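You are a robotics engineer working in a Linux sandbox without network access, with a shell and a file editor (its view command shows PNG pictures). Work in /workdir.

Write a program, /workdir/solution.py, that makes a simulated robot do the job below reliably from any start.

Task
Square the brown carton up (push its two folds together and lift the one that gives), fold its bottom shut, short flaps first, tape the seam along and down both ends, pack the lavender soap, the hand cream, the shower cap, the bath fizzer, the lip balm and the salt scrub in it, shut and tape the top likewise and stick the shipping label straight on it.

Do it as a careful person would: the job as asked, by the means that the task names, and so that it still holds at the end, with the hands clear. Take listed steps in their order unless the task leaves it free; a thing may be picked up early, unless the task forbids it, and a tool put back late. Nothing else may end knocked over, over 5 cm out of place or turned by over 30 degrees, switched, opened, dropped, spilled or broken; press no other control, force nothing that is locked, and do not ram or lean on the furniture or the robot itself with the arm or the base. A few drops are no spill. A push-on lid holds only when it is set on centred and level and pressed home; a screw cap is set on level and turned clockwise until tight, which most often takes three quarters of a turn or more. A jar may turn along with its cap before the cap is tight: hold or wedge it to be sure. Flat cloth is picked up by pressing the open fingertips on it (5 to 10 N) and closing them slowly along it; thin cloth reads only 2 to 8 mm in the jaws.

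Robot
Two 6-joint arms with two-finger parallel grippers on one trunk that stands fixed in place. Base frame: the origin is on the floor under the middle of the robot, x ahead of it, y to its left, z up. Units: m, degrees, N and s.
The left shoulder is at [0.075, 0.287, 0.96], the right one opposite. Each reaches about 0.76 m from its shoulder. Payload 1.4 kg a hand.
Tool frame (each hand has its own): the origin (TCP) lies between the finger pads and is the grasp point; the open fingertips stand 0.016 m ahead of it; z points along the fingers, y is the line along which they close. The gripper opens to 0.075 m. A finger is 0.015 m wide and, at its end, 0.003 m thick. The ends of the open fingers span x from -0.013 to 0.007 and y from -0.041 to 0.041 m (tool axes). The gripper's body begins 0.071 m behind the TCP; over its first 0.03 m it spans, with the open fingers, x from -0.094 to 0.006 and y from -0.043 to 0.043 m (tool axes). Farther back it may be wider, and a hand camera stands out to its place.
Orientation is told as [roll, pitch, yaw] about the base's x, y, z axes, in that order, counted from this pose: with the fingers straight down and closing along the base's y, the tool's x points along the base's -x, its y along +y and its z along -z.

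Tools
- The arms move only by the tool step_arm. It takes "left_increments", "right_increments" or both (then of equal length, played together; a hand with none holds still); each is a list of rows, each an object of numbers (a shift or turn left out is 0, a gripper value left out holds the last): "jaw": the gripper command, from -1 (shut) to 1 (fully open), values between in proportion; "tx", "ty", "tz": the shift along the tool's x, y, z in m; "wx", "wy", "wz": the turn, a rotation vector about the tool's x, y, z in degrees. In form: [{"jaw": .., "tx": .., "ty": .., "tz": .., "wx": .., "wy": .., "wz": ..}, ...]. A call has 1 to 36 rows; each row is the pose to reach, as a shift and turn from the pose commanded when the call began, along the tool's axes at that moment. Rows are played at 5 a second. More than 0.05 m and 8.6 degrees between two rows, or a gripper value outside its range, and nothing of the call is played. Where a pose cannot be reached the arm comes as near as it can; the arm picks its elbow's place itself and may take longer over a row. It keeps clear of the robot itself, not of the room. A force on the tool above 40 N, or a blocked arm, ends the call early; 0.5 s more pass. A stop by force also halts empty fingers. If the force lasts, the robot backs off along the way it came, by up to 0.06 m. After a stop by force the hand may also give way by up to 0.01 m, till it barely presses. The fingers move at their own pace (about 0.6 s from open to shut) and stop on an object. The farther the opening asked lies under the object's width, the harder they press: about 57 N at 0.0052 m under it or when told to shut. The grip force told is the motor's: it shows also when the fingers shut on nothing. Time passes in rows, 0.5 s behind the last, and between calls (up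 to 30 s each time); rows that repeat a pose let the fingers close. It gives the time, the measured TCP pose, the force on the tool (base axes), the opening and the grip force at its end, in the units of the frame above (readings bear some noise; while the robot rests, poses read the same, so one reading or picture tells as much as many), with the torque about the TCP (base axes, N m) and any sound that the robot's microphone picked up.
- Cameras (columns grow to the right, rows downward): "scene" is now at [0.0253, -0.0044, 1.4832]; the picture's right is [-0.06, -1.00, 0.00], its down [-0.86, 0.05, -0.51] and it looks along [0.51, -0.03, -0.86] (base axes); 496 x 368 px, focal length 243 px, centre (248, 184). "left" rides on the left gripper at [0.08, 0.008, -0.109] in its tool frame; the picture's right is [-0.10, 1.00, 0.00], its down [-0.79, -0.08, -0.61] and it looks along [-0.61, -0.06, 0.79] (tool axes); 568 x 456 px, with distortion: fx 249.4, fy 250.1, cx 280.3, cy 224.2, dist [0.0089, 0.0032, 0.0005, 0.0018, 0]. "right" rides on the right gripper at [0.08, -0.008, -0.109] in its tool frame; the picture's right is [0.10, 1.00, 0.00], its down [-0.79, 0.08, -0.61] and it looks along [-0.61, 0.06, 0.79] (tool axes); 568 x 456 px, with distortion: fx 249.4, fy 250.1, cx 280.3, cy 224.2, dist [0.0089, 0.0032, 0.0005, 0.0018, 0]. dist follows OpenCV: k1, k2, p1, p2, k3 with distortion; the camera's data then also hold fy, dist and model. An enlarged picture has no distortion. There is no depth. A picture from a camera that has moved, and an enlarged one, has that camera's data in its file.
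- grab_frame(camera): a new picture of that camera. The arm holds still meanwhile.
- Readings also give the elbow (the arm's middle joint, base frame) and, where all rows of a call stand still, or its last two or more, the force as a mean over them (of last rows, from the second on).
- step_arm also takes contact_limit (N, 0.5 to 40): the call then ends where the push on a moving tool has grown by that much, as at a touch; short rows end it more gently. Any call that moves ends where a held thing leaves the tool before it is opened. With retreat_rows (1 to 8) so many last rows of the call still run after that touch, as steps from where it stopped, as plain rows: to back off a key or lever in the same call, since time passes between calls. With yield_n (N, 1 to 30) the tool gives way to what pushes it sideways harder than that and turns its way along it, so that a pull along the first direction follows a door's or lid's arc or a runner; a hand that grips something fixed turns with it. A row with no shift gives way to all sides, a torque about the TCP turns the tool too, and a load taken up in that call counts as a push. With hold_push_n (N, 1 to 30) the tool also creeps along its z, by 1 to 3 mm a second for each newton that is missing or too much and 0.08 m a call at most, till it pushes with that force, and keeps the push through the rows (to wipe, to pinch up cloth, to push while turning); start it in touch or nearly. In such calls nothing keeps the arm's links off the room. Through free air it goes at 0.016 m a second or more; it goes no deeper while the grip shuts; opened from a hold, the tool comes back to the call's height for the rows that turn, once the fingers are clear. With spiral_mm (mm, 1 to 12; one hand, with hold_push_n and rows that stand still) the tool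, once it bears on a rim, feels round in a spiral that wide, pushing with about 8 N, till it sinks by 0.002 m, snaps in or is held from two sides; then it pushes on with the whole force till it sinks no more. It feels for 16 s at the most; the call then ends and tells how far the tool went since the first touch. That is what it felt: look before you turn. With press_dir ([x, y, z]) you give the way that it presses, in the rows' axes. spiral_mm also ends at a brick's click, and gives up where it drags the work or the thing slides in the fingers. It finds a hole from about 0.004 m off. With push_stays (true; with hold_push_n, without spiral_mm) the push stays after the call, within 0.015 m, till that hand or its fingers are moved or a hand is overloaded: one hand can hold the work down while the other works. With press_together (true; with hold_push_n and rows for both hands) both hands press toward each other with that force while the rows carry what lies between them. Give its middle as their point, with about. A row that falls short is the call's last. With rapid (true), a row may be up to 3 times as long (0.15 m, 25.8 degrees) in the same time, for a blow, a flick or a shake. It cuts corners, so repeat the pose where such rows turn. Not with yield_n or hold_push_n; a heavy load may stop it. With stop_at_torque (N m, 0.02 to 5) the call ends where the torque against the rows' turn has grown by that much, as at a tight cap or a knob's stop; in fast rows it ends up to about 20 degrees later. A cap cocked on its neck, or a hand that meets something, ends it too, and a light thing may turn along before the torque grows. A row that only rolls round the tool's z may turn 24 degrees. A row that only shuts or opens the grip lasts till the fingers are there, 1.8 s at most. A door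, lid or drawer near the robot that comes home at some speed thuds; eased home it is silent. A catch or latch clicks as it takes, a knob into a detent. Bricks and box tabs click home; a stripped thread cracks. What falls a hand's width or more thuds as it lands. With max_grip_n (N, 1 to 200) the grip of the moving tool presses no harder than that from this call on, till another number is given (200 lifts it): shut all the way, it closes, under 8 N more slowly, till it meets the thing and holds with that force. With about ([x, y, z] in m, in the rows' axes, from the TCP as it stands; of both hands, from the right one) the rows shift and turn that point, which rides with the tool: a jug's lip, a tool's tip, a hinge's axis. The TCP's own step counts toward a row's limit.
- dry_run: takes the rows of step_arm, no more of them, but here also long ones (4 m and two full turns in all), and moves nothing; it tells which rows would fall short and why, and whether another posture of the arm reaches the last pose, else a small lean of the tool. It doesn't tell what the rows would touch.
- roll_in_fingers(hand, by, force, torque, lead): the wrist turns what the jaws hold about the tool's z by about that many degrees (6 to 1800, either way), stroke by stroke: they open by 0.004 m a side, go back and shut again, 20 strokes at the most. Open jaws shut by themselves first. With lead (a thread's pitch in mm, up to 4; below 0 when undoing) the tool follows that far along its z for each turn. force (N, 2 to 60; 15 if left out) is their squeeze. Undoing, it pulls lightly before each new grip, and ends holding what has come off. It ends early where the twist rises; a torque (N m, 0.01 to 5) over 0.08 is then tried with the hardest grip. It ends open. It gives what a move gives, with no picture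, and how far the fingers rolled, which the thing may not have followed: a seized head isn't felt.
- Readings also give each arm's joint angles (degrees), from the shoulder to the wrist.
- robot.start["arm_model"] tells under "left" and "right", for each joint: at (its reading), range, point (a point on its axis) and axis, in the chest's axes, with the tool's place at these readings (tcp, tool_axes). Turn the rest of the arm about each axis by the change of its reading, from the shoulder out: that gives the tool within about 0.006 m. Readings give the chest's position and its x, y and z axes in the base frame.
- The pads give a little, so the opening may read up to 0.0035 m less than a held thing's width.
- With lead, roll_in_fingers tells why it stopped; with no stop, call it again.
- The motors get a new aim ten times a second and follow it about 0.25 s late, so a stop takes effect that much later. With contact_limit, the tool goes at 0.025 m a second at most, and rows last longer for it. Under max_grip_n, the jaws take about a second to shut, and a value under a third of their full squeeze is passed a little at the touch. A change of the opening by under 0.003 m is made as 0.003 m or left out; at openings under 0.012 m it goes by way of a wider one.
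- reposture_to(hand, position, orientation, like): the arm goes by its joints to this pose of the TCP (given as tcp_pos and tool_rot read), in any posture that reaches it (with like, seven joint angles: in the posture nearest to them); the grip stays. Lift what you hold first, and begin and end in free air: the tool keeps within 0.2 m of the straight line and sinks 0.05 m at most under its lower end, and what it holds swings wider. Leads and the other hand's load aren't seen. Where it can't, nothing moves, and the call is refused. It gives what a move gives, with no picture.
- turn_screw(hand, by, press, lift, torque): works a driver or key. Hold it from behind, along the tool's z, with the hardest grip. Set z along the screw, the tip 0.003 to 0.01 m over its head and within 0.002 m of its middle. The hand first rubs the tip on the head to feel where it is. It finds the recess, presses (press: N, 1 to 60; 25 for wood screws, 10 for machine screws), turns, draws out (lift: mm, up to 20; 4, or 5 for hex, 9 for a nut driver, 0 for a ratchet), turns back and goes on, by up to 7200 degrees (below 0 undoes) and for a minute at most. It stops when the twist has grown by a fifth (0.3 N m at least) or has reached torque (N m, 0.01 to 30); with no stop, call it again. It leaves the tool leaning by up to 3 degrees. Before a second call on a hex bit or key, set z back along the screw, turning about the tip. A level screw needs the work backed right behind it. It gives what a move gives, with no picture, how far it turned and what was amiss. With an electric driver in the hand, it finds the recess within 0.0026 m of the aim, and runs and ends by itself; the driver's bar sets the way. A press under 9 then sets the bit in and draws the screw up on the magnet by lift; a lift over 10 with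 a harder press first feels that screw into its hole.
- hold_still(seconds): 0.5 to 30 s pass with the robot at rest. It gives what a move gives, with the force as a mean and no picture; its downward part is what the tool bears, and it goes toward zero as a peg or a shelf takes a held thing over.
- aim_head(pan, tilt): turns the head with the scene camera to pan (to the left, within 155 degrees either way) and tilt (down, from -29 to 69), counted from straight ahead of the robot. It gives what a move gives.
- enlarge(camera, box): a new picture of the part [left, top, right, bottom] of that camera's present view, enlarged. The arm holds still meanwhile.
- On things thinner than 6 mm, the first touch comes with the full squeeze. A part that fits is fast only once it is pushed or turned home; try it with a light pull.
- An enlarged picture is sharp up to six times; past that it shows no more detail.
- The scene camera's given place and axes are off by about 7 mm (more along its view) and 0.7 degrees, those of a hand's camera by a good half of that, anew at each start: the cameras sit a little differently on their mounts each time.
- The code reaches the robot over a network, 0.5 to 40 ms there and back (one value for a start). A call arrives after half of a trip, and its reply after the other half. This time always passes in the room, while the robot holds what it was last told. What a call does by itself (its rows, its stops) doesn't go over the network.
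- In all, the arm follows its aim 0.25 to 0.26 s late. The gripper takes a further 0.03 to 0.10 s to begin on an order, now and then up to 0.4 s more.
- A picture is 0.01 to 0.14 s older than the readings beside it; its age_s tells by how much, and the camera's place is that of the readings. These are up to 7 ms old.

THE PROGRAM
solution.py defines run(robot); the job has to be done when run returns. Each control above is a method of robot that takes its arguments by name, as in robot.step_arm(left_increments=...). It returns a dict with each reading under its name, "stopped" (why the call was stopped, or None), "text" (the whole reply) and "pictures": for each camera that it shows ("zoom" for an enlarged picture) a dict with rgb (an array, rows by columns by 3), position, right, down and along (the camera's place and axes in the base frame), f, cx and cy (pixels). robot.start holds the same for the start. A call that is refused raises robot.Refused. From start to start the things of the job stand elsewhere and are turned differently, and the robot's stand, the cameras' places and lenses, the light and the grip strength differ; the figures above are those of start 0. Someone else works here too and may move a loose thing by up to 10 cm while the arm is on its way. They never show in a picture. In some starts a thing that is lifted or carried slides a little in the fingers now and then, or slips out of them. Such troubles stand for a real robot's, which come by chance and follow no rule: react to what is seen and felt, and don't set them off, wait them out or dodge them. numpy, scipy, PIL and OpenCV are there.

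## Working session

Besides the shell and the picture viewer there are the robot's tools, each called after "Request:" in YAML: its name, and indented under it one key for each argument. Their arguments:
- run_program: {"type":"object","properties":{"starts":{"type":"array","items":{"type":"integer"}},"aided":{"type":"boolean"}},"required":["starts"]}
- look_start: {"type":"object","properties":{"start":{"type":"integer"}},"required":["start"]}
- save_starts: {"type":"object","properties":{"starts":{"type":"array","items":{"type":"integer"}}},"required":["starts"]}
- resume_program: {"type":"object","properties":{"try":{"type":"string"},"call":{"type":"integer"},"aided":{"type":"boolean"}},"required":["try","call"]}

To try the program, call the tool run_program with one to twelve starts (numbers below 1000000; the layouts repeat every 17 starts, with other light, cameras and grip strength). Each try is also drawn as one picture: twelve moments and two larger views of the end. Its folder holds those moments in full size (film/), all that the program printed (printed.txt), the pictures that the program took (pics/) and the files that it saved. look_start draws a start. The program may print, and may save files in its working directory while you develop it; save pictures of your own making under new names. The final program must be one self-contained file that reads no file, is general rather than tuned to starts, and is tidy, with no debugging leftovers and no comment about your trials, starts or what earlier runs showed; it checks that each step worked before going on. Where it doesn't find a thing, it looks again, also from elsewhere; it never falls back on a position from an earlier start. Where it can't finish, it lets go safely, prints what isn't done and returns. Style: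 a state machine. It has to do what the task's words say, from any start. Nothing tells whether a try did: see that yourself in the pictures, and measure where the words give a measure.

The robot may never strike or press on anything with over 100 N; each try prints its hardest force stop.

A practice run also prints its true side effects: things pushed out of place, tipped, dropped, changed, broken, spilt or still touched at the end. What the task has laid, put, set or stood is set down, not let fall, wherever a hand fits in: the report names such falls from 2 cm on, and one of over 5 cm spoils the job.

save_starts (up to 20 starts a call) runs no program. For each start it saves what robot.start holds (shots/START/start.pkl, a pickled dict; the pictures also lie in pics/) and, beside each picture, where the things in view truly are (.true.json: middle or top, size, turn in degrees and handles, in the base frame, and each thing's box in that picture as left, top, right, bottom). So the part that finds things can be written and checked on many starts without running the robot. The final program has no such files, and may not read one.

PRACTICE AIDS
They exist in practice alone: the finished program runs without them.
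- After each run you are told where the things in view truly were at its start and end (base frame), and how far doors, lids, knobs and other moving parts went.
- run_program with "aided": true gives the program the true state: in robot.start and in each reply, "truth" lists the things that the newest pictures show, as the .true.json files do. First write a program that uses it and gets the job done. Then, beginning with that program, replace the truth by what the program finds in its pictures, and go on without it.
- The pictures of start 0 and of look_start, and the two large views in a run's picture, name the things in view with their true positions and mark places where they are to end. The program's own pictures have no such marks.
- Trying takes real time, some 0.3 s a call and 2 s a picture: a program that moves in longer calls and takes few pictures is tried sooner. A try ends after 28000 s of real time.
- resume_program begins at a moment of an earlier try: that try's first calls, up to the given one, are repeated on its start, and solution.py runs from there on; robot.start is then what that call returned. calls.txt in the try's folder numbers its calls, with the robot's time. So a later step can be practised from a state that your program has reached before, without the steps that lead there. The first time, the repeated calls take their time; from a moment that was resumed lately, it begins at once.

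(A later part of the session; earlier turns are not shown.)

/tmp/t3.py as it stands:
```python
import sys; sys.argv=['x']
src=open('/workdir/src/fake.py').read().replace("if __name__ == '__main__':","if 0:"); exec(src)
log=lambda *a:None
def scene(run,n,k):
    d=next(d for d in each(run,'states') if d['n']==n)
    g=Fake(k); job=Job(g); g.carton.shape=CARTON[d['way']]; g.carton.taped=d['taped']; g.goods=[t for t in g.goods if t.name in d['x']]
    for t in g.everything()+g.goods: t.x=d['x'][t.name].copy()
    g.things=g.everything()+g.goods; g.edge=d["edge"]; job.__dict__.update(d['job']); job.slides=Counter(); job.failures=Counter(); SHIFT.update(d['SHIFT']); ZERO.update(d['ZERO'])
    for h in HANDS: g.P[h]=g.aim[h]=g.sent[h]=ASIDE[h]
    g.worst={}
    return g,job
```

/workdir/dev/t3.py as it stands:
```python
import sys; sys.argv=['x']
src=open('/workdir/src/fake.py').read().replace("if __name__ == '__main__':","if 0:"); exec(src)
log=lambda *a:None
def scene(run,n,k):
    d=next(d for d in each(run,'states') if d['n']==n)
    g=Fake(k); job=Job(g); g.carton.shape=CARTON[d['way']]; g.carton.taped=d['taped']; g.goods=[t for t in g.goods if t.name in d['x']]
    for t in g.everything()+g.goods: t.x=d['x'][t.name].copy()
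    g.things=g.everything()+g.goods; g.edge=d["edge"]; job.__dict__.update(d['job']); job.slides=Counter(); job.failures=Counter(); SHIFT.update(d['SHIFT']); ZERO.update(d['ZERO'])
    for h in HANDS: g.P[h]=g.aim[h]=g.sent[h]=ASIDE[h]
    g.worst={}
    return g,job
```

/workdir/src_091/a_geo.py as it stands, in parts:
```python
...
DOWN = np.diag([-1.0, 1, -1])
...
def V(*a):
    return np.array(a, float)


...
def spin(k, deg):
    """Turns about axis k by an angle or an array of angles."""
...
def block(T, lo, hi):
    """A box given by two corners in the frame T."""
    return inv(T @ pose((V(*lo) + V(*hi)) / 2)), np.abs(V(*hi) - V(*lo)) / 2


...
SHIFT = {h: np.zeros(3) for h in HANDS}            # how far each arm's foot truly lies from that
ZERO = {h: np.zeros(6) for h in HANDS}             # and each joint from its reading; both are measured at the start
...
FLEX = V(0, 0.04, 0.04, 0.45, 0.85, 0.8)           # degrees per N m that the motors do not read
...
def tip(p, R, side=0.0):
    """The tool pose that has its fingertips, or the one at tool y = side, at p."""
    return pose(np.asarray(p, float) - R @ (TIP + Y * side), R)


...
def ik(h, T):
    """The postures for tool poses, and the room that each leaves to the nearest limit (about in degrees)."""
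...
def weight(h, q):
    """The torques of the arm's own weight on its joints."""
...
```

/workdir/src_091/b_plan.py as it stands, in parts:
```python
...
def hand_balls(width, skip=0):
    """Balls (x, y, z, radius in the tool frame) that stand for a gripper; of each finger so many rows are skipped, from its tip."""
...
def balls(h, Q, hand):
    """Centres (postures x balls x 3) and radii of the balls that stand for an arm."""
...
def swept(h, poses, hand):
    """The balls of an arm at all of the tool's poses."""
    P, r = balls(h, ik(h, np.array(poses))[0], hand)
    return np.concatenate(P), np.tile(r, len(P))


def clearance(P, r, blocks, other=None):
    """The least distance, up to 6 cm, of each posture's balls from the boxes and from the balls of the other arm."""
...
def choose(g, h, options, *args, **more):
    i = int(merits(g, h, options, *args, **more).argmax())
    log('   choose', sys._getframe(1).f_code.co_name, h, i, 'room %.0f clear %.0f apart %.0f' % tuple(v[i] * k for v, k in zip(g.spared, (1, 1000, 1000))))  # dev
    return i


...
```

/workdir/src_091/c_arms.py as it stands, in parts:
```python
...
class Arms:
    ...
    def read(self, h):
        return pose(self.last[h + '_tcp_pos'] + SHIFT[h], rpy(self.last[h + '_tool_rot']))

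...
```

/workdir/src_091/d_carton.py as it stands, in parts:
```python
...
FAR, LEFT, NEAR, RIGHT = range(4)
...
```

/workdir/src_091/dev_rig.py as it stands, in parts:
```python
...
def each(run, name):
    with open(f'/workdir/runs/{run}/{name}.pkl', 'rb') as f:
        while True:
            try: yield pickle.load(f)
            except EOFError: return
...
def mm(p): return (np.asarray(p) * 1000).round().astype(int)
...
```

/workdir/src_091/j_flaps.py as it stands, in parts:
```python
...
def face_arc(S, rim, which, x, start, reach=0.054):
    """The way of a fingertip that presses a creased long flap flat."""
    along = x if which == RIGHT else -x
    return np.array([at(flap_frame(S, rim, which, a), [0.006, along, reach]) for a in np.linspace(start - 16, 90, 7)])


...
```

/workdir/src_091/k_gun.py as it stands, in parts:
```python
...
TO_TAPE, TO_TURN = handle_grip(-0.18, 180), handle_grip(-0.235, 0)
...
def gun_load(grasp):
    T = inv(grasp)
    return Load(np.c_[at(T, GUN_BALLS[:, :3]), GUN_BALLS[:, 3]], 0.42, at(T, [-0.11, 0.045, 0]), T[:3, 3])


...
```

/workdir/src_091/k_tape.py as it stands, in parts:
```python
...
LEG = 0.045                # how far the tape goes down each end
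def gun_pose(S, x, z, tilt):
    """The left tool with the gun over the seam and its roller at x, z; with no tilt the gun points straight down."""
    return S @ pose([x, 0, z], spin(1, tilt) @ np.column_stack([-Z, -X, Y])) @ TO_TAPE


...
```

```bash
cd /workdir; grep -n "^==\|TROUBLE" runs/089_start17/log.txt | sed -n 10,24p; awk '/^== tape/{n++} n==2' runs/089_start17/log.txt | head -32 | cut -c1-200;  awk '/^== tape/{n++} n==1' runs/091_start40/log.txt | head -64 | cut -c1-200
```

```text
95:== near_flap call 187 t 219 cpu 30
115:== far_flap call 223 t 267 cpu 38
134:== right_flap call 255 t 306 cpu 43
146:== left_flap call 285 t 351 cpu 48
155:== tape call 306 t 378 cpu 52
170:TROUBLE tape something has slipped from the left hand
187:== tape call 357 t 434 cpu 63
215:TROUBLE tape an arm is in the way of the other
233:== bring_back call 429 t 536 cpu 74
243:== tape call 446 t 567 cpu 78
324:== tip_over call 543 t 700 cpu 83
341:TROUBLE tip_over the carton has moved
358:== tip_over call 581 t 755 cpu 97
389:== set_upright call 621 t 828 cpu 106
399:== pack call 639 t 851 cpu 109
== tape call 357 t 434 cpu 63
   choose shut_long right 28 room 34 clear 17 apart 35
   trace left 0.0 53/40 53/37 53/33 53/29 53/26 52/21 52/17
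      [359] see carton: 426 12 32 87 90 55 87 53 r0.73 n214 | true 423 11 32 89 88 53 88 53
[366] shut l [-49  19 187] e[ 1 -2  5] 1d F[ 0  0 -8] w0 | r [-551 -367  108] e[  61   -6 -136] 17d F[ 0 -1  0] w66
      [367] snap 431 3 33 89 90 90 90 53
[375] shut l [-49  19 187] e[ 1 -2  5] 1d F[ 0  0 -9] w0 | r [ 61  12 198] e[ 7 11 12] 4d F[ -6  -3 -13] w66
      [376] snap 432 -14 28 88 90 90 90 81
   choose back_off left 11 room 53 clear 22 apart 46
      [381] see carton: 434 -16 28 86 90 88 90 90 r0.74 n286 | true 432 -15 28 87 90 90 90 85
      [383] see tape gun: 523 489 -53 r0.84 n173 | true 524 489 -54
[386] gun l [455 534 750] e[-1  0  0] 0d F[ 0  0 -2] w22
   seat 0 -0.5 rate [ 0.81 56.  ]
   choose bring_gun left 0 room 28 clear 60 apart 60
   seat 0 -0.6 rate [ 0.85 56.  ]
   slip [0 0 0]
[394] ('hover', (np.float64(-0.1435), 0.1245, 0)) l [-145    2  123] e[-1  2 -1] 1d F[ 0  1 -3] w22 | r [ 55  40 196] e[-4  6 10] 3d F[  0  -2 -15] w66
[395] [-0.126  0.124  0.   ] l [-128    1  125] e[-3  1  1] 1d F[ 3 -3  0] w22 | r [ 55  39 196] e[-4  6 10] 3d F[  0  -1 -15] w66
[396] [-0.126  0.124  0.   ] l [-129    0  126] e[-4  0  1] 1d F[ 6 -2  1] w22 | r [ 55  39 196] e[-4  6 10] 3d F[  0  -2 -15] w66
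[397] [-0.126  0.124  0.   ] l [-125   -2  127] e[ 0 -2  2] 1d F[ 3  0 -1] w22 | r [ 55  39 196] e[-4  6 10] 3d F[  0  -2 -14] w66
      [398] snap 437 -18 30 87 90 90 90 84
   call 399 | heard: rip
[399] [-0.126  0.136  0.   ] l [-122   -4  141] e[ 4 -4  5] 1d F[5 2 3] w22 | r [ 55  39 196] e[-4  6 10] 3d F[  0  -1 -15] w66
[400] [-0.126  0.147  0.   ] l [-115   -2  152] e[10 -2  5] 2d F[6 0 2] w22 | r [ 55  39 196] e[-4  6 10] 3d F[  0  -1 -14] w66
[401] [-0.126  0.158  0.   ] l [-115    0  157] e[11  0 -1] 1d F[ 7 -1  3] w22 | r [ 55  39 196] e[-4  6 10] 3d F[  1  -2 -15] w66
   call 402 | heard: rip
[402] [-0.126  0.17   0.   ] l [-114   -2  175] e[ 1 -2  5] 1d F[ 4 -1  2] w22 | r [ 55  39 196] e[-4  6 10] 3d F[  0  -2 -15] w66
   call 405 | left hand out of reach, approached as far as the arm can: row 1 (row 1: the arm would meet the other arm; short by 0.007 m and 1.0 degrees)
TROUBLE tape an arm is in the way of the other
[405]  l [367 -59 941] e[ 5 -5 10] 2d F[ 0  0 -3] w22 | r [465  44 936] e[-6  3 10] 3d F[  1   0 -15] w66
   choose back_off left 5 room 46 clear 18 apart 32
   call 407 | heard: snap
== tape call 305 t 391 cpu 66
   choose shut_long right 29 room 27 clear 19 apart 32
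   trace left 0.0 31/31 31/29 31/27 31/24 31/21 31/18 31/15
      [307] see carton: 419 28 31 88 89 49 83 33 r0.81 n84 
[311] shut l [-47  21 186] e[3 0 4] 2d F[ 0  0 -8] w0 | r [-287 -246  245] e[0 0 1] 0d F[0 0 0] w0
      [312] snap 
[318] shut l [-60  33 166] e[-10  12 -16] 6d F[ 1 -3  0] w0 | r [ 62  -3 183] e[ 8 -4 -3] 3d F[ -3   3 -16] w65
      [319] snap 
   choose back_off left 19 room 36 clear 4 apart 42
      [324] see carton: 439 39 52 93 90 90 90 90 r0.27 n298 
      [325] see carton: 453 32 63 90 90 90 -10 90 r0.66 n644 (-76) (326) 
      [327] see tape gun: 514 413 -55 r0.83 n173 
[334] gun l [448 459 748] e[ 0 -1 -2] 0d F[0 0 0] w22
   seat -1 -0.4 rate [ 0.75 55.  ]
   choose bring_gun left 0 room 42 clear 60 apart 60
   call 338 | left hand out of reach, approached as far as the arm can: row 12 (row 12: the arm would meet the other arm; short by 0.012 m and 3.0 degrees) / the right forearm leant on something, up t
TROUBLE tape an arm is in the way of the other
[338]  l [365  55 983] e[0 0 0] 0d F[ -2 -14  -2] w22 | r [458  52 923] e[-8 -5 -3] 3d F[  1   4 -20] w65
   call 339 | the right forearm leant on something, up to 14 N / stopped in row 12 (left hand): the force on the tool passed its limit at 44 N (the readings are from after the stop); the commanded pos
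TROUBLE recover let_go stopped in row 12 (left hand): the force on the tool passed its limit at 44 N (the readings are from after the stop); the commanded pose is now the measured one
   choose back_off left 19 room 30 clear -8 apart -25
   choose back_off right 18 room 30 clear 17 apart 60
   call 349 | right hand out of reach, approached as far as the arm can: row 26 (row 26: joint 4 at its end (1 is at the shoulder); short by 0.02 m and 4.0 degrees)
      [352] see label feeder: 639 227 21 r0.93 n185 
      [353] see carton: 460 10 57 86 90 86 90 89 r0.03 n309 
      [354] see carton: 539 -71 33 84 48 105 91 75 r0.27 n760 (-110) (90) 
      [355] see carton: 312 203 1 87 90 91 90 86 r0.22 n315 
      [356] see carton: 357 144 7 97 90 93 90 95 r0.04 n292 
   choose look_from left 338 room 36 clear 20 apart 60
      [359] see carton: 538 -72 32 91 42 96 88 35 r0.24 n704 
      [360] see carton: 370 157 -4 93 93 91 93 97 r0.07 n464 
   choose look_from left 137 room 29 clear 35 apart 60
      [363] see carton: 533 -79 34 93 -1 70 88 37 r0.28 n873 
      [364] see carton: 359 156 9 90 90 91 90 95 r0.09 n591 
   choose look_from right 1460 room 34 clear 46 apart 60
      [367] see carton: 533 -79 34 93 -1 70 88 37 r0.27 n925 
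      [368] see carton: 359 161 1 97 93 90 92 99 r0.07 n737 
TROUBLE recover review the carton is not to be found
      [369] see carton: 474 7 63 86 90 91 90 94 r0.05 n312 
      [370] see carton: 591 61 100 92 61 84 16 87 r0.28 n673 (-96) (89) 
      [371] see carton: 314 202 1 89 89 91 89 83 r0.28 n317 
      [372] see carton: 360 124 3 98 89 95 89 93 r0.04 n307 
   choose look_from left 338 room 36 clear 20 apart 60
      [375] see carton: 555 249 20 92 83 96 95 89 r0.17 n371 
      [376] see carton: 359 177 0 96 90 90 90 93 r0.10 n467 
   choose look_from left 137 room 29 clear 35 apart 60
      [379] see carton: 583 -55 13 86 93 91 89 92 r0.23 n678 
      [380] see carton: 360 178 2 96 93 93 89 93 r0.07 n603 
   choose look_from right 1460 room 34 clear 46 apart 60
      [383] see carton: 583 -54 13 85 90 90 90 91 r0.21 n743 
      [384] see carton: 365 162 11 93 80 89 93 93 r0.09 n825 
TROUBLE recover review the carton is not to be found
      [385] see tray: 438 -377 22 r0.79 n165 
      [386] see leaflet: 806 -64 11 r0.70 n240 
      [387] see lavender soap: 429 -476 26 0 0 0 r0.94 n116 
      [388] see hand cream: 411 -392 20 0 0 0 r0.92 n124 
      [389] see salt scrub: 524 -431 0 0 0 0 r0.79 n67 
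      [390] see shower cap: 360 -321 26 0 0 0 r0.88 n97 
      [391] see bath fizzer: 466 -277 20 0 0 0 r0.92 n87 
      [392] see lip balm: 505 -351 0 0 0 0 r0.73 n58 
      [393] see tape gun: 517 410 -54 r0.86 n276 
```

```bash
cd /workdir; grep -n "would meet" runs/09*/log.txt runs/089*/log.txt runs/08[4-8]*/log.txt | cut -c1-260; awk '/^== tape/{n++} n==1' runs/091_start38/log.txt | head -40 | cut -c1-220; sed -n 1,140p src/a_geo.py | grep -n "SHIFT\|ZERO\|def " 
```

```text
runs/090_start32/log.txt:90:   call 135 | left hand out of reach, approached as far as the arm can: row 11 (row 11: the arm would meet the robot's body; short by 0.024 m and 3.0 degrees)
runs/090_start32/log.txt:109:   call 153 | left hand out of reach, approached as far as the arm can: row 11 (row 11: the arm would meet the robot's body; short by 0.02 m and 3.0 degrees)
runs/090_start32/log.txt:127:   call 170 | left hand out of reach, approached as far as the arm can: row 11 (row 11: the arm would meet the robot's body; short by 0.025 m and 3.0 degrees)
runs/091_start38/log.txt:183:   call 342 | left hand out of reach, approached as far as the arm can: row 5 (row 5: the arm would meet the other arm; short by 0.003 m and 0.0 degrees)
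runs/091_start40/log.txt:174:   call 338 | left hand out of reach, approached as far as the arm can: row 12 (row 12: the arm would meet the other arm; short by 0.012 m and 3.0 degrees) / the right forearm leant on something, up to 14 N
runs/089_start17/log.txt:214:   call 405 | left hand out of reach, approached as far as the arm can: row 1 (row 1: the arm would meet the other arm; short by 0.007 m and 1.0 degrees)
== tape call 299 t 378 cpu 59
   choose shut_long right 30 room 38 clear 21 apart 31
   trace left 0.0 46/40 47/37 47/34 47/30 47/25 46/21 45/16
      [301] see carton: 383 21 30 88 88 49 83 35 r0.74 n278 
[305] shut l [-46  19 188] e[ 4 -2  6] 1d F[-1  1 -7] w0 | r [-244 -262  243] e[ 2  2 -1] 1d F[0 0 0] w0
      [306] snap 
[314] shut l [-46  19 188] e[ 4 -2  6] 1d F[-2  1 -8] w0 | r [ 54   4 186] e[1 3 0] 1d F[  0   1 -19] w66
      [315] snap 
   choose back_off left 6 room 46 clear 19 apart 50
      [320] see carton: 389 16 31 87 90 90 90 90 r0.72 n289 
      [322] see tape gun: 451 399 -55 r0.87 n171 
[325] gun l [384 445 750] e[0 0 0] 0d F[ 1  2 -2] w22
   seat 0 0.0 rate [ 0.81 51.  ]
   choose bring_gun left 0 room 25 clear 41 apart 60
   seat 1 0.3 rate [ 0.84 51.  ]
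   slip [ 0  0 -1]
[334] ('hover', (np.float64(-0.1435), 0.1345, 0)) l [-143    0  135] e[1 0 1] 0d F[1 1 0] w22 | r [ 48   9 186] e[-3  2  0] 1d F[  0   1 -19] w66
[335] [-0.126  0.134  0.   ] l [-127   -2  136] e[-1 -2  2] 1d F[5 3 0] w22 | r [ 48   9 186] e[-3  2  0] 1d F[  1   2 -19] w66
   call 336 | heard: rip
[336] [-0.126  0.134  0.   ] l [-129   -2  136] e[-3 -2  2] 2d F[ 4 -1  0] w22 | r [ 48   9 186] e[-3  2  0] 1d F[  0   1 -19] w66
[337] [-0.126  0.134  0.   ] l [-129   -2  136] e[-4 -2  2] 1d F[5 0 1] w22 | r [ 48   9 186] e[-3  2  0] 1d F[  0   0 -19] w66
      [338] snap 
   call 339 | heard: rip
[339] [-0.126  0.146  0.   ] l [-128   -5  150] e[ 1 -5  3] 2d F[5 0 3] w22 | r [ 48   9 186] e[-3  2  0] 1d F[  1   1 -19] w66
[340] [-0.126  0.158  0.   ] l [-129   -3  161] e[ 0 -3  3] 2d F[ 6 -1  3] w22 | r [ 48   9 186] e[-3  2  0] 1d F[  1   1 -20] w66
[341] [-0.126  0.17   0.   ] l [-127   -7  177] e[ 3 -7  7] 2d F[2 2 1] w22 | r [ 48   9 186] e[-3  2  0] 1d F[  1   0 -19] w66
   call 342 | left hand out of reach, approached as far as the arm can: row 5 (row 5: the arm would meet the other arm; short by 0.003 m and 0.0 degrees)
TROUBLE tape an arm is in the way of the other
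[342]  l [302 -44 939] e[0 0 0] 0d F[0 2 0] w22 | r [425  48 926] e[-4  0  0] 1d F[  1   0 -19] w66
   choose back_off left 14 room 40 clear 20 apart 38
   call 343 | heard: snap
   choose back_off right 4 room 39 clear 24 apart 60
      [354] see label feeder: 536 190 10 r0.83 n162 
      [355] see carton: 389 23 34 88 89 56 81 53 r0.74 n388 
      [356] see tray: 351 -331 -90 r0.70 n165 
      [357] see tray: 352 -330 -91 r0.69 n330 (172) (179) 
      [358] see leaflet: 721 14 -4 r0.85 n240 
      [359] see lavender soap: 269 -280 -87 0 0 0 r0.72 n115 
      [360] see hand cream: 354 -294 -93 0 0 0 r0.84 n124 
      [361] see salt scrub: 273 -386 0 0 0 0 r0.77 n67 
22:def V(*a):
26:def unit(v):
30:def sin(deg):
34:def cos(deg):
38:def wrap(deg, period=360):
42:def heading(v):
46:def turn(axis, deg):
50:def spin(k, deg):
60:def axes(z, x=None, y=None):
67:def pose(p=(0, 0, 0), R=np.eye(3)):
74:def flat(x, y, yaw, z=TABLE):
80:def spot_of(T):
84:def inv(T):
88:def at(T, p):
92:def shifted(T, d):
96:def about(T, point, axis, deg):
101:def rotvec(R):
105:def gap(A, B):
110:def blend(A, B, s):
115:def leaning(lean, pitch=0):
120:def block(T, lo, hi):
135:SHIFT = {h: np.zeros(3) for h in HANDS}            # how far each arm's foot truly lies from that
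136:ZERO = {h: np.zeros(6) for h in HANDS}             # and each joint from its reading; both are measured at the start
```

```bash
cd /workdir; sed -n 125,211p src/a_geo.py; cat > /tmp/a2.py <<'E'
exec(open('/workdir/dev/t3.py').read())
import glob
def read_balls(h,T,hand):
    q=ik(h,T)[0]; P,r=balls(h,q-ZERO[h]-FLEX*weight(h,q),hand); return P[0]-SHIFT[h],r
for run in sorted(glob.glob('/workdir/runs/091*')):
    run=run.split('/')[-1]; st=int(run.split('start')[1])
    seen=set()
    for d in each(run,'states'):
        if d['state']!='tape' or d['way'] in seen: continue
        seen.add(d['way'])
        g,job=scene(run,d['n'],st%17); c=g.carton; S,rim=c.frame,c.rim
        hand=np.r_[hand_balls(0.02), gun_load(TO_TAPE).balls]
        G=[gun_pose(S, x, rim + z, 0) for x, z in ((-0.145, -LEG), (-0.125, 0.02), (-0.075, 0.015))]
        out=[]
        for mode in (0,1):
            P,r=swept('left',G,hand)
            if mode: P,r=np.r_[P,P+SHIFT['right']-SHIFT['left']],np.tile(r,2)
            start=np.clip(c.flaps,25,60)
            keys=[(a,l) for a in range(30, 51, 5) for l in range(-60, -29, 5)]
            turns = [S[:3, :3] @ spin(2, a) @ spin(1, l) @ DOWN for a,l in keys]
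            widths, arc = [0.042 / abs(R[:, 1] @ S[:3, 1]) for R in turns], face_arc(S, rim, RIGHT, 0.08, start[RIGHT]) + 0.004 * Z
            options = [[tip(p + R[:, 1] * np.sign(R[:, 1] @ S[:3, 1]) * (width + 0.003) / 2, R) for p in arc] for R, width in zip(turns, widths)]
            b = choose(g, 'right', options, [[block(S, (-0.115, -0.08, 0), (0.115, 0.08, rim))]], 0.06, (P,r), V(*[R[2, 2] / 3 for R in turns]))
            O=read_balls('right',options[b][-1],hand_balls(widths[b]))
            ap=[]
            for T in G:
                Pl,rl=read_balls('left',T,hand_balls(0.02)); ap.append(round(1000*clearance(Pl[None],rl,[],O)[0]))
            out.append((keys[b],'room %.0f apart %.0f'%(g.spared[0][b],1000*g.spared[2][b]),ap))
        print(run,d['way'],mm(SHIFT['right']-SHIFT['left']),*out)
E
python3 /tmp/a2.py
```

```text
# -------------------------------------------------------------- kinematics

HANDS = ('left', 'right')
SIDE = {'left': 1.0, 'right': -1.0}
OTHER = {'left': 'right', 'right': 'left'}
FLANGE = np.array([[0.0, 0, 1], [0, 1, 0], [-1, 0, 0]])
TOOL = V(0.044, 0, 0.1663)
TIP = V(0, 0, 0.016)
LIMITS = np.array([[-148, 173], [-88, 118], [2, 175], [-88, 88], [2, 178], [-118, 118.0]])
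SHOULDER = {h: V(0.06, 0.3 * s, 0.96) for h, s in SIDE.items()}
SHIFT = {h: np.zeros(3) for h in HANDS}            # how far each arm's foot truly lies from that
ZERO = {h: np.zeros(6) for h in HANDS}             # and each joint from its reading; both are measured at the start
SERVO = np.radians(V(350, 330, 330, 17, 17, 10))   # N m per degree between a joint and its command
FLEX = V(0, 0.04, 0.04, 0.45, 0.85, 0.8)           # degrees per N m that the motors do not read
GUARDED = V((-0.052, 0, -0.103), (-0.021, 0, -0.043))     # the robot keeps these points of a tool 6.5 cm from the plate that the arms stand on


def rpy(angles):
    return Rotation.from_euler('xyz', angles, degrees=True).as_matrix() @ DOWN


def tip(p, R, side=0.0):
    """The tool pose that has its fingertips, or the one at tool y = side, at p."""
    return pose(np.asarray(p, float) - R @ (TIP + Y * side), R)


def tip_of(T, side=0.0):
    return at(T, TIP + Y * side)


def links(h, Q):
    """For postures Q: the places of the joints from the shoulder out, and the axes of the link behind each."""
    s = SIDE[h]
    R1 = spin(2, -s * Q[..., 0])
    R2 = R1 @ spin(1, Q[..., 1])
    R3 = R2 @ spin(1, Q[..., 2] - 90)
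    R4 = R3 @ spin(1, Q[..., 3])
    R5 = R4 @ spin(2, s * (Q[..., 4] - 90)) @ spin(0, -s * Q[..., 5]) @ FLANGE
    shoulder = SHOULDER[h] + SHIFT[h] + R1 @ V(0.02, 0, 0)
    elbow = shoulder + R2 @ V(0, 0, 0.264)
    wrist = elbow + R3 @ V(0.245, 0, 0.06)
    return (shoulder, elbow, wrist, wrist + R4 @ V(0.074, 0, 0)), (R2, R3, R4, R5)


def fk(h, q):
    p, R = links(h, q)
    return pose(p[3] + R[3] @ TOOL, R[3])


def ik(h, T):
    """The postures for tool poses, and the room that each leaves to the nearest limit (about in degrees)."""
    s, R = SIDE[h], T[..., :3, :3]
    w = T[..., :3, 3] - R @ TOOL - SHOULDER[h] - SHIFT[h]
    swing = np.degrees(np.arctan2(w[..., 1], w[..., 0]))
    M = spin(2, -swing) @ R @ FLANGE.T
    yaw = np.degrees(np.arcsin(np.clip(M[..., 1, 0], -1, 1)))
    pitch = np.degrees(np.arctan2(-M[..., 2, 0], M[..., 0, 0]))
    roll = np.degrees(np.arctan2(-M[..., 1, 2], M[..., 1, 1]))
    out, up = np.hypot(w[..., 0], w[..., 1]) - 0.02 - 0.074 * cos(pitch), w[..., 2] + 0.074 * sin(pitch)
    d, a, b = np.hypot(out, up), 0.264, np.hypot(0.245, 0.06)
    q2 = np.degrees(np.arctan2(out, up) - np.arccos(np.clip((a * a + d * d - b * b) / (2 * a * d), -1, 1)))
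    q3 = 180 + np.degrees(np.arctan2(0.06, 0.245) - np.arccos(np.clip((a * a + b * b - d * d) / (2 * a * b), -1, 1)))
    Q = np.stack([-s * swing, q2, q3, wrap(pitch - q2 - q3 + 90), 90 + s * yaw, -s * roll], -1)
    stretch, axis = a + b - d, np.hypot(w[..., 0], w[..., 1]) - 0.06
    turning = np.minimum(Q - ZERO[h] - LIMITS[:, 0], LIMITS[:, 1] + ZERO[h] - Q).min(-1)
    guarded = T[..., None, :3, 3] + GUARDED @ np.swapaxes(R, -1, -2) - SHIFT[h] - 0.876 * Z
    guard = np.linalg.norm(np.maximum(np.abs(guarded) - (0.157, 0.425, 0.04), 0), axis=-1).min(-1) - 0.065
    return Q, np.min([turning, 333 * stretch, 333 * axis, 1000 * guard], 0)


def jacobian(h, q, point):
    """The motion of a point on the tool, and the tool's turn, for a radian of each joint."""
    s = SIDE[h]
    p, R = links(h, q)
    axis = np.array([-s * Z, R[0][:, 1], R[0][:, 1], R[0][:, 1], s * R[2][:, 2], -s * R[3][:, 2]])
    origin = np.array([SHOULDER[h] + SHIFT[h], *p, p[3]])
    return np.r_[np.cross(axis, point - origin).T, axis.T]


def weight(h, q):
    """The torques of the arm's own weight on its joints."""
    (shoulder, elbow, wrist, flange), R = links(h, q)
    parts = [(1.0, (shoulder + elbow) / 2, 2), (0.9, (elbow + wrist) / 2, 3), (0.4, wrist, 3), (0.4, flange, 4),
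             (0.8, flange + R[3] @ (TOOL + V(-0.032, 0, -0.092)), 6)]
    return sum(-9.81 * mass * jacobian(h, q, p)[2] * (np.arange(6) < n) for mass, p, n in parts)


091_start24 1 [7 1 1] ((50, -60), 'room 26 apart 31', [60, 39, 32]) ((50, -60), 'room 26 apart 27', [60, 39, 32])
091_start24 3 [7 1 1] ((50, -60), 'room 36 apart 26', [60, 42, 30]) ((50, -60), 'room 36 apart 23', [60, 42, 30])
091_start29 1 [-2  1  0] ((50, -60), 'room 21 apart 37', [60, 49, 41]) ((50, -60), 'room 21 apart 37', [60, 49, 41])
091_start29 3 [-2  1  0] ((50, -60), 'room 27 apart 35', [60, 49, 39]) ((50, -60), 'room 27 apart 35', [60, 49, 39])
091_start35 1 [-6  3  2] ((50, -60), 'room 25 apart 33', [60, 44, 42]) ((50, -60), 'room 25 apart 33', [60, 44, 42])
091_start35 3 [-6  3  2] ((50, -60), 'room 38 apart 28', [60, 47, 40]) ((50, -60), 'room 38 apart 28', [60, 47, 40])
091_start37 1 [14  0 -3] ((50, -55), 'room 30 apart 38', [60, 45, 28]) ((50, -55), 'room 30 apart 29', [60, 45, 28])
091_start37 3 [14  0 -3] ((50, -55), 'room 31 apart 30', [60, 35, 18]) ((50, -60), 'room 36 apart 27', [60, 35, 24])
091_start38 1 [35  2 -9] ((50, -50), 'room 38 apart 31', [60, 33, 21]) ((50, -55), 'room 44 apart 12', [60, 30, 23])
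091_start38 3 [35  2 -9] ((50, -60), 'room 39 apart 34', [59, 26, 20]) ((50, -55), 'room 43 apart 9', [60, 26, 17])
091_start39 1 [ 1 -1 -1] ((50, -60), 'room 25 apart 31', [60, 38, 32]) ((50, -60), 'room 25 apart 30', [60, 38, 32])
091_start39 3 [ 1 -1 -1] ((50, -60), 'room 35 apart 27', [60, 43, 31]) ((50, -60), 'room 35 apart 26', [60, 43, 31])
091_start40 1 [-8 -7  2] ((50, -55), 'room 27 apart 32', [60, 33, 24]) ((50, -55), 'room 27 apart 32', [60, 33, 24])
091_start42 1 [19  3 -2] ((50, -55), 'room 37 apart 31', [60, 40, 27]) ((50, -55), 'room 37 apart 22', [60, 40, 27])
091_start42 3 [19  3 -2] ((50, -60), 'room 37 apart 34', [60, 39, 30]) ((50, -60), 'room 37 apart 23', [60, 39, 30])
091_start47 1 [-13   0   2] ((50, -55), 'room 27 apart 38', [60, 60, 44]) ((50, -55), 'room 27 apart 38', [60, 60, 44])
091_start47 3 [-13   0   2] ((50, -55), 'room 27 apart 30', [60, 50, 39]) ((50, -55), 'room 27 apart 30', [60, 50, 39])
091_start48 1 [-9  2  1] ((50, -60), 'room 22 apart 37', [60, 46, 39]) ((50, -60), 'room 22 apart 37', [60, 46, 39])
091_start48 3 [-9  2  1] ((50, -55), 'room 29 apart 30', [60, 43, 31]) ((50, -55), 'room 29 apart 30', [60, 43, 31])
091_start49 1 [-7  4  0] ((50, -60), 'room 22 apart 36', [60, 49, 44]) ((50, -60), 'room 22 apart 36', [60, 49, 44])
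091_start49 3 [-7  4  0] ((50, -60), 'room 38 apart 30', [60, 47, 39]) ((50, -60), 'room 38 apart 30', [60, 47, 39])
091_start50 1 [-18   2   3] ((50, -60), 'room 31 apart 34', [60, 46, 48]) ((50, -60), 'room 31 apart 34', [60, 46, 48])
091_start50 3 [-18   2   3] ((50, -60), 'room 37 apart 29', [60, 46, 45]) ((50, -60), 'room 37 apart 29', [60, 46, 45])
```

```bash
cd /workdir; cat > /tmp/a3.py <<'E'
exec(open('/workdir/dev/t3.py').read())
import glob
def read_balls(h,T,hand):
    q=ik(h,T)[0]; P,r=balls(h,q-ZERO[h]-FLEX*weight(h,q),hand); return P[0]-SHIFT[h],r
for run in ['091_start38','091_start42','091_start37']:
    st=int(run.split('start')[1])
    seen=set()
    for d in each(run,'states'):
        if d['state']!='tape' or d['way'] in seen: continue
        seen.add(d['way'])
        g,job=scene(run,d['n'],st%17); c=g.carton; S,rim=c.frame,c.rim
        G=[gun_pose(S, x, rim + z, 0) for x, z in ((-0.125, 0.02), (-0.092, 0.015), (-0.075, 0.015))]
        for x,a,l in ((0.08,50,-50),(0.08,50,-60),(0.095,50,-60),(0.095,50,-65),(0.095,40,-60),(0.095,55,-60),(0.095,55,-65),(0.095,55,-70)):
            R=S[:3, :3] @ spin(2, a) @ spin(1, l) @ DOWN; w=0.042 / abs(R[:, 1] @ S[:3, 1])
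            arc=face_arc(S, rim, RIGHT, x, 33) + 0.004 * Z
            P=[tip(p + R[:, 1] * np.sign(R[:, 1] @ S[:3, 1]) * (w + 0.003) / 2, R) for p in arc]
            O,ro=read_balls('right',P[-1],hand_balls(w)); ap=[]
            for T in G:
                Pl,rl=read_balls('left',T,hand_balls(0.02)); D=np.linalg.norm(Pl[:,None]-O[None],axis=-1)-rl[:,None]-ro[None]
                i,j=np.unravel_index(D.argmin(),D.shape); ap.append((round(1000*D.min()),int(i)-(len(rl) if i>11 else 0),int(j)-(len(ro) if j>11 else 0)))
            print(run,d['way'],x,a,l,'w %.0f room %.0f'%(w*1000,ik('right',np.array(P))[1].min()),ap)
E
python3 /tmp/a3.py
```

```text
091_start38 1 0.08 50 -50 w 65 room 37 [(33, -36, 8), (22, -36, 8), (21, -36, 8)]
091_start38 1 0.08 50 -60 w 65 room 43 [(32, -36, 8), (29, -54, 8), (28, -54, 8)]
091_start38 1 0.095 50 -60 w 65 room 43 [(37, -36, 8), (29, -36, 8), (28, -54, 8)]
091_start38 1 0.095 50 -65 w 65 room 39 [(41, -35, 8), (36, -35, 8), (35, -53, 8)]
091_start38 1 0.095 40 -60 w 55 room 51 [(19, -36, 8), (15, -36, 8), (14, -54, 8)]
091_start38 1 0.095 55 -60 w 73 room 39 [(46, -36, 8), (36, -36, 8), (35, -36, 8)]
091_start38 1 0.095 55 -65 w 73 room 35 [(49, -35, 8), (43, -35, 8), (42, -53, 8)]
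091_start38 1 0.095 55 -70 w 73 room 31 [(55, -35, 8), (51, -53, 8), (50, -53, 8)]
091_start38 3 0.08 50 -50 w 65 room 42 [(32, -36, 8), (19, -36, 8), (16, -36, 8)]
091_start38 3 0.08 50 -60 w 65 room 38 [(26, -36, 8), (21, -36, 8), (20, -54, 8)]
091_start38 3 0.095 50 -60 w 65 room 39 [(32, -36, 8), (22, -36, 8), (22, -36, 8)]
091_start38 3 0.095 50 -65 w 65 room 35 [(34, -35, 8), (28, -35, 8), (27, -53, 8)]
091_start38 3 0.095 40 -60 w 55 room 47 [(12, -36, 8), (6, -36, 8), (5, -54, 8)]
091_start38 3 0.095 55 -60 w 73 room 35 [(43, -36, 8), (30, -36, 8), (28, -36, 8)]
091_start38 3 0.095 55 -65 w 73 room 30 [(44, -36, 7), (35, -36, 8), (35, -54, 8)]
091_start38 3 0.095 55 -70 w 73 room 26 [(46, -36, 7), (42, -35, 8), (41, -53, 8)]
091_start42 1 0.08 50 -50 w 65 room 32 [(41, -36, 7), (28, -36, 8), (23, -36, 8)]
091_start42 1 0.08 50 -60 w 65 room 39 [(42, -36, 7), (35, -35, 8), (35, -53, 8)]
091_start42 1 0.095 50 -60 w 65 room 39 [(45, -36, 7), (37, -36, 8), (35, -35, 8)]
091_start42 1 0.095 50 -65 w 65 room 35 [(48, -36, 7), (43, -35, 8), (43, -35, 8)]
091_start42 1 0.095 40 -60 w 55 room 45 [(29, -36, 7), (20, -35, 8), (20, -35, 8)]
091_start42 1 0.095 55 -60 w 73 room 35 [(53, -36, 7), (45, -36, 8), (42, -36, 8)]
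091_start42 1 0.095 55 -65 w 73 room 31 [(56, -54, 6), (51, -35, 8), (49, -35, 8)]
091_start42 1 0.095 55 -70 w 73 room 27 [(58, -54, 6), (59, -35, 8), (59, -35, 8)]
091_start42 3 0.08 50 -50 w 65 room 35 [(43, -36, 7), (27, -36, 8), (21, -36, 8)]
091_start42 3 0.08 50 -60 w 65 room 37 [(39, -36, 7), (31, -36, 8), (30, -36, 8)]
091_start42 3 0.095 50 -60 w 65 room 37 [(43, -36, 7), (34, -36, 8), (31, -36, 8)]
091_start42 3 0.095 50 -65 w 65 room 33 [(44, -36, 7), (39, -35, 8), (38, -35, 8)]
091_start42 3 0.095 40 -60 w 55 room 46 [(25, -36, 7), (16, -35, 8), (16, -35, 8)]
091_start42 3 0.095 55 -60 w 73 room 33 [(53, -36, 7), (43, -36, 8), (38, -36, 8)]
091_start42 3 0.095 55 -65 w 73 room 29 [(53, -36, 6), (47, -35, 8), (45, -35, 8)]
091_start42 3 0.095 55 -70 w 73 room 25 [(54, -36, 6), (55, -35, 8), (54, -35, 8)]
091_start37 1 0.08 50 -50 w 65 room 23 [(44, -36, 7), (29, -36, 8), (23, -36, 8)]
091_start37 1 0.08 50 -60 w 65 room 36 [(47, -35, 8), (37, -35, 8), (37, -35, 8)]
091_start37 1 0.095 50 -60 w 65 room 31 [(51, -36, 7), (40, -35, 8), (37, -35, 8)]
091_start37 1 0.095 50 -65 w 65 room 37 [(56, -35, 7), (47, -35, 8), (46, -35, 8)]
091_start37 1 0.095 40 -60 w 55 room 36 [(36, -36, 7), (24, -35, 8), (23, -35, 8)]
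091_start37 1 0.095 55 -60 w 73 room 28 [(58, -36, 7), (48, -35, 8), (44, -35, 8)]
091_start37 1 0.095 55 -65 w 73 room 34 [(63, -35, 7), (54, -35, 8), (52, -35, 8)]
091_start37 1 0.095 55 -70 w 73 room 37 [(69, -35, 7), (64, -35, 8), (64, -35, 8)]
091_start37 3 0.08 50 -50 w 65 room 26 [(39, -36, 7), (24, -36, 8), (16, -36, 8)]
091_start37 3 0.08 50 -60 w 65 room 36 [(35, -36, 7), (26, -35, 8), (24, -35, 8)]
091_start37 3 0.095 50 -60 w 65 room 31 [(40, -36, 7), (30, -35, 8), (26, -35, 8)]
091_start37 3 0.095 50 -65 w 65 room 36 [(40, -36, 6), (35, -35, 8), (33, -35, 8)]
091_start37 3 0.095 40 -60 w 55 room 37 [(21, -36, 7), (12, -35, 8), (9, -35, 8)]
091_start37 3 0.095 55 -60 w 73 room 28 [(47, -36, 6), (40, -36, 8), (34, -36, 8)]
091_start37 3 0.095 55 -65 w 73 room 32 [(47, -36, 6), (43, -35, 8), (40, -35, 8)]
091_start37 3 0.095 55 -70 w 73 room 30 [(49, -36, 6), (50, -35, 7), (50, -35, 8)]
```

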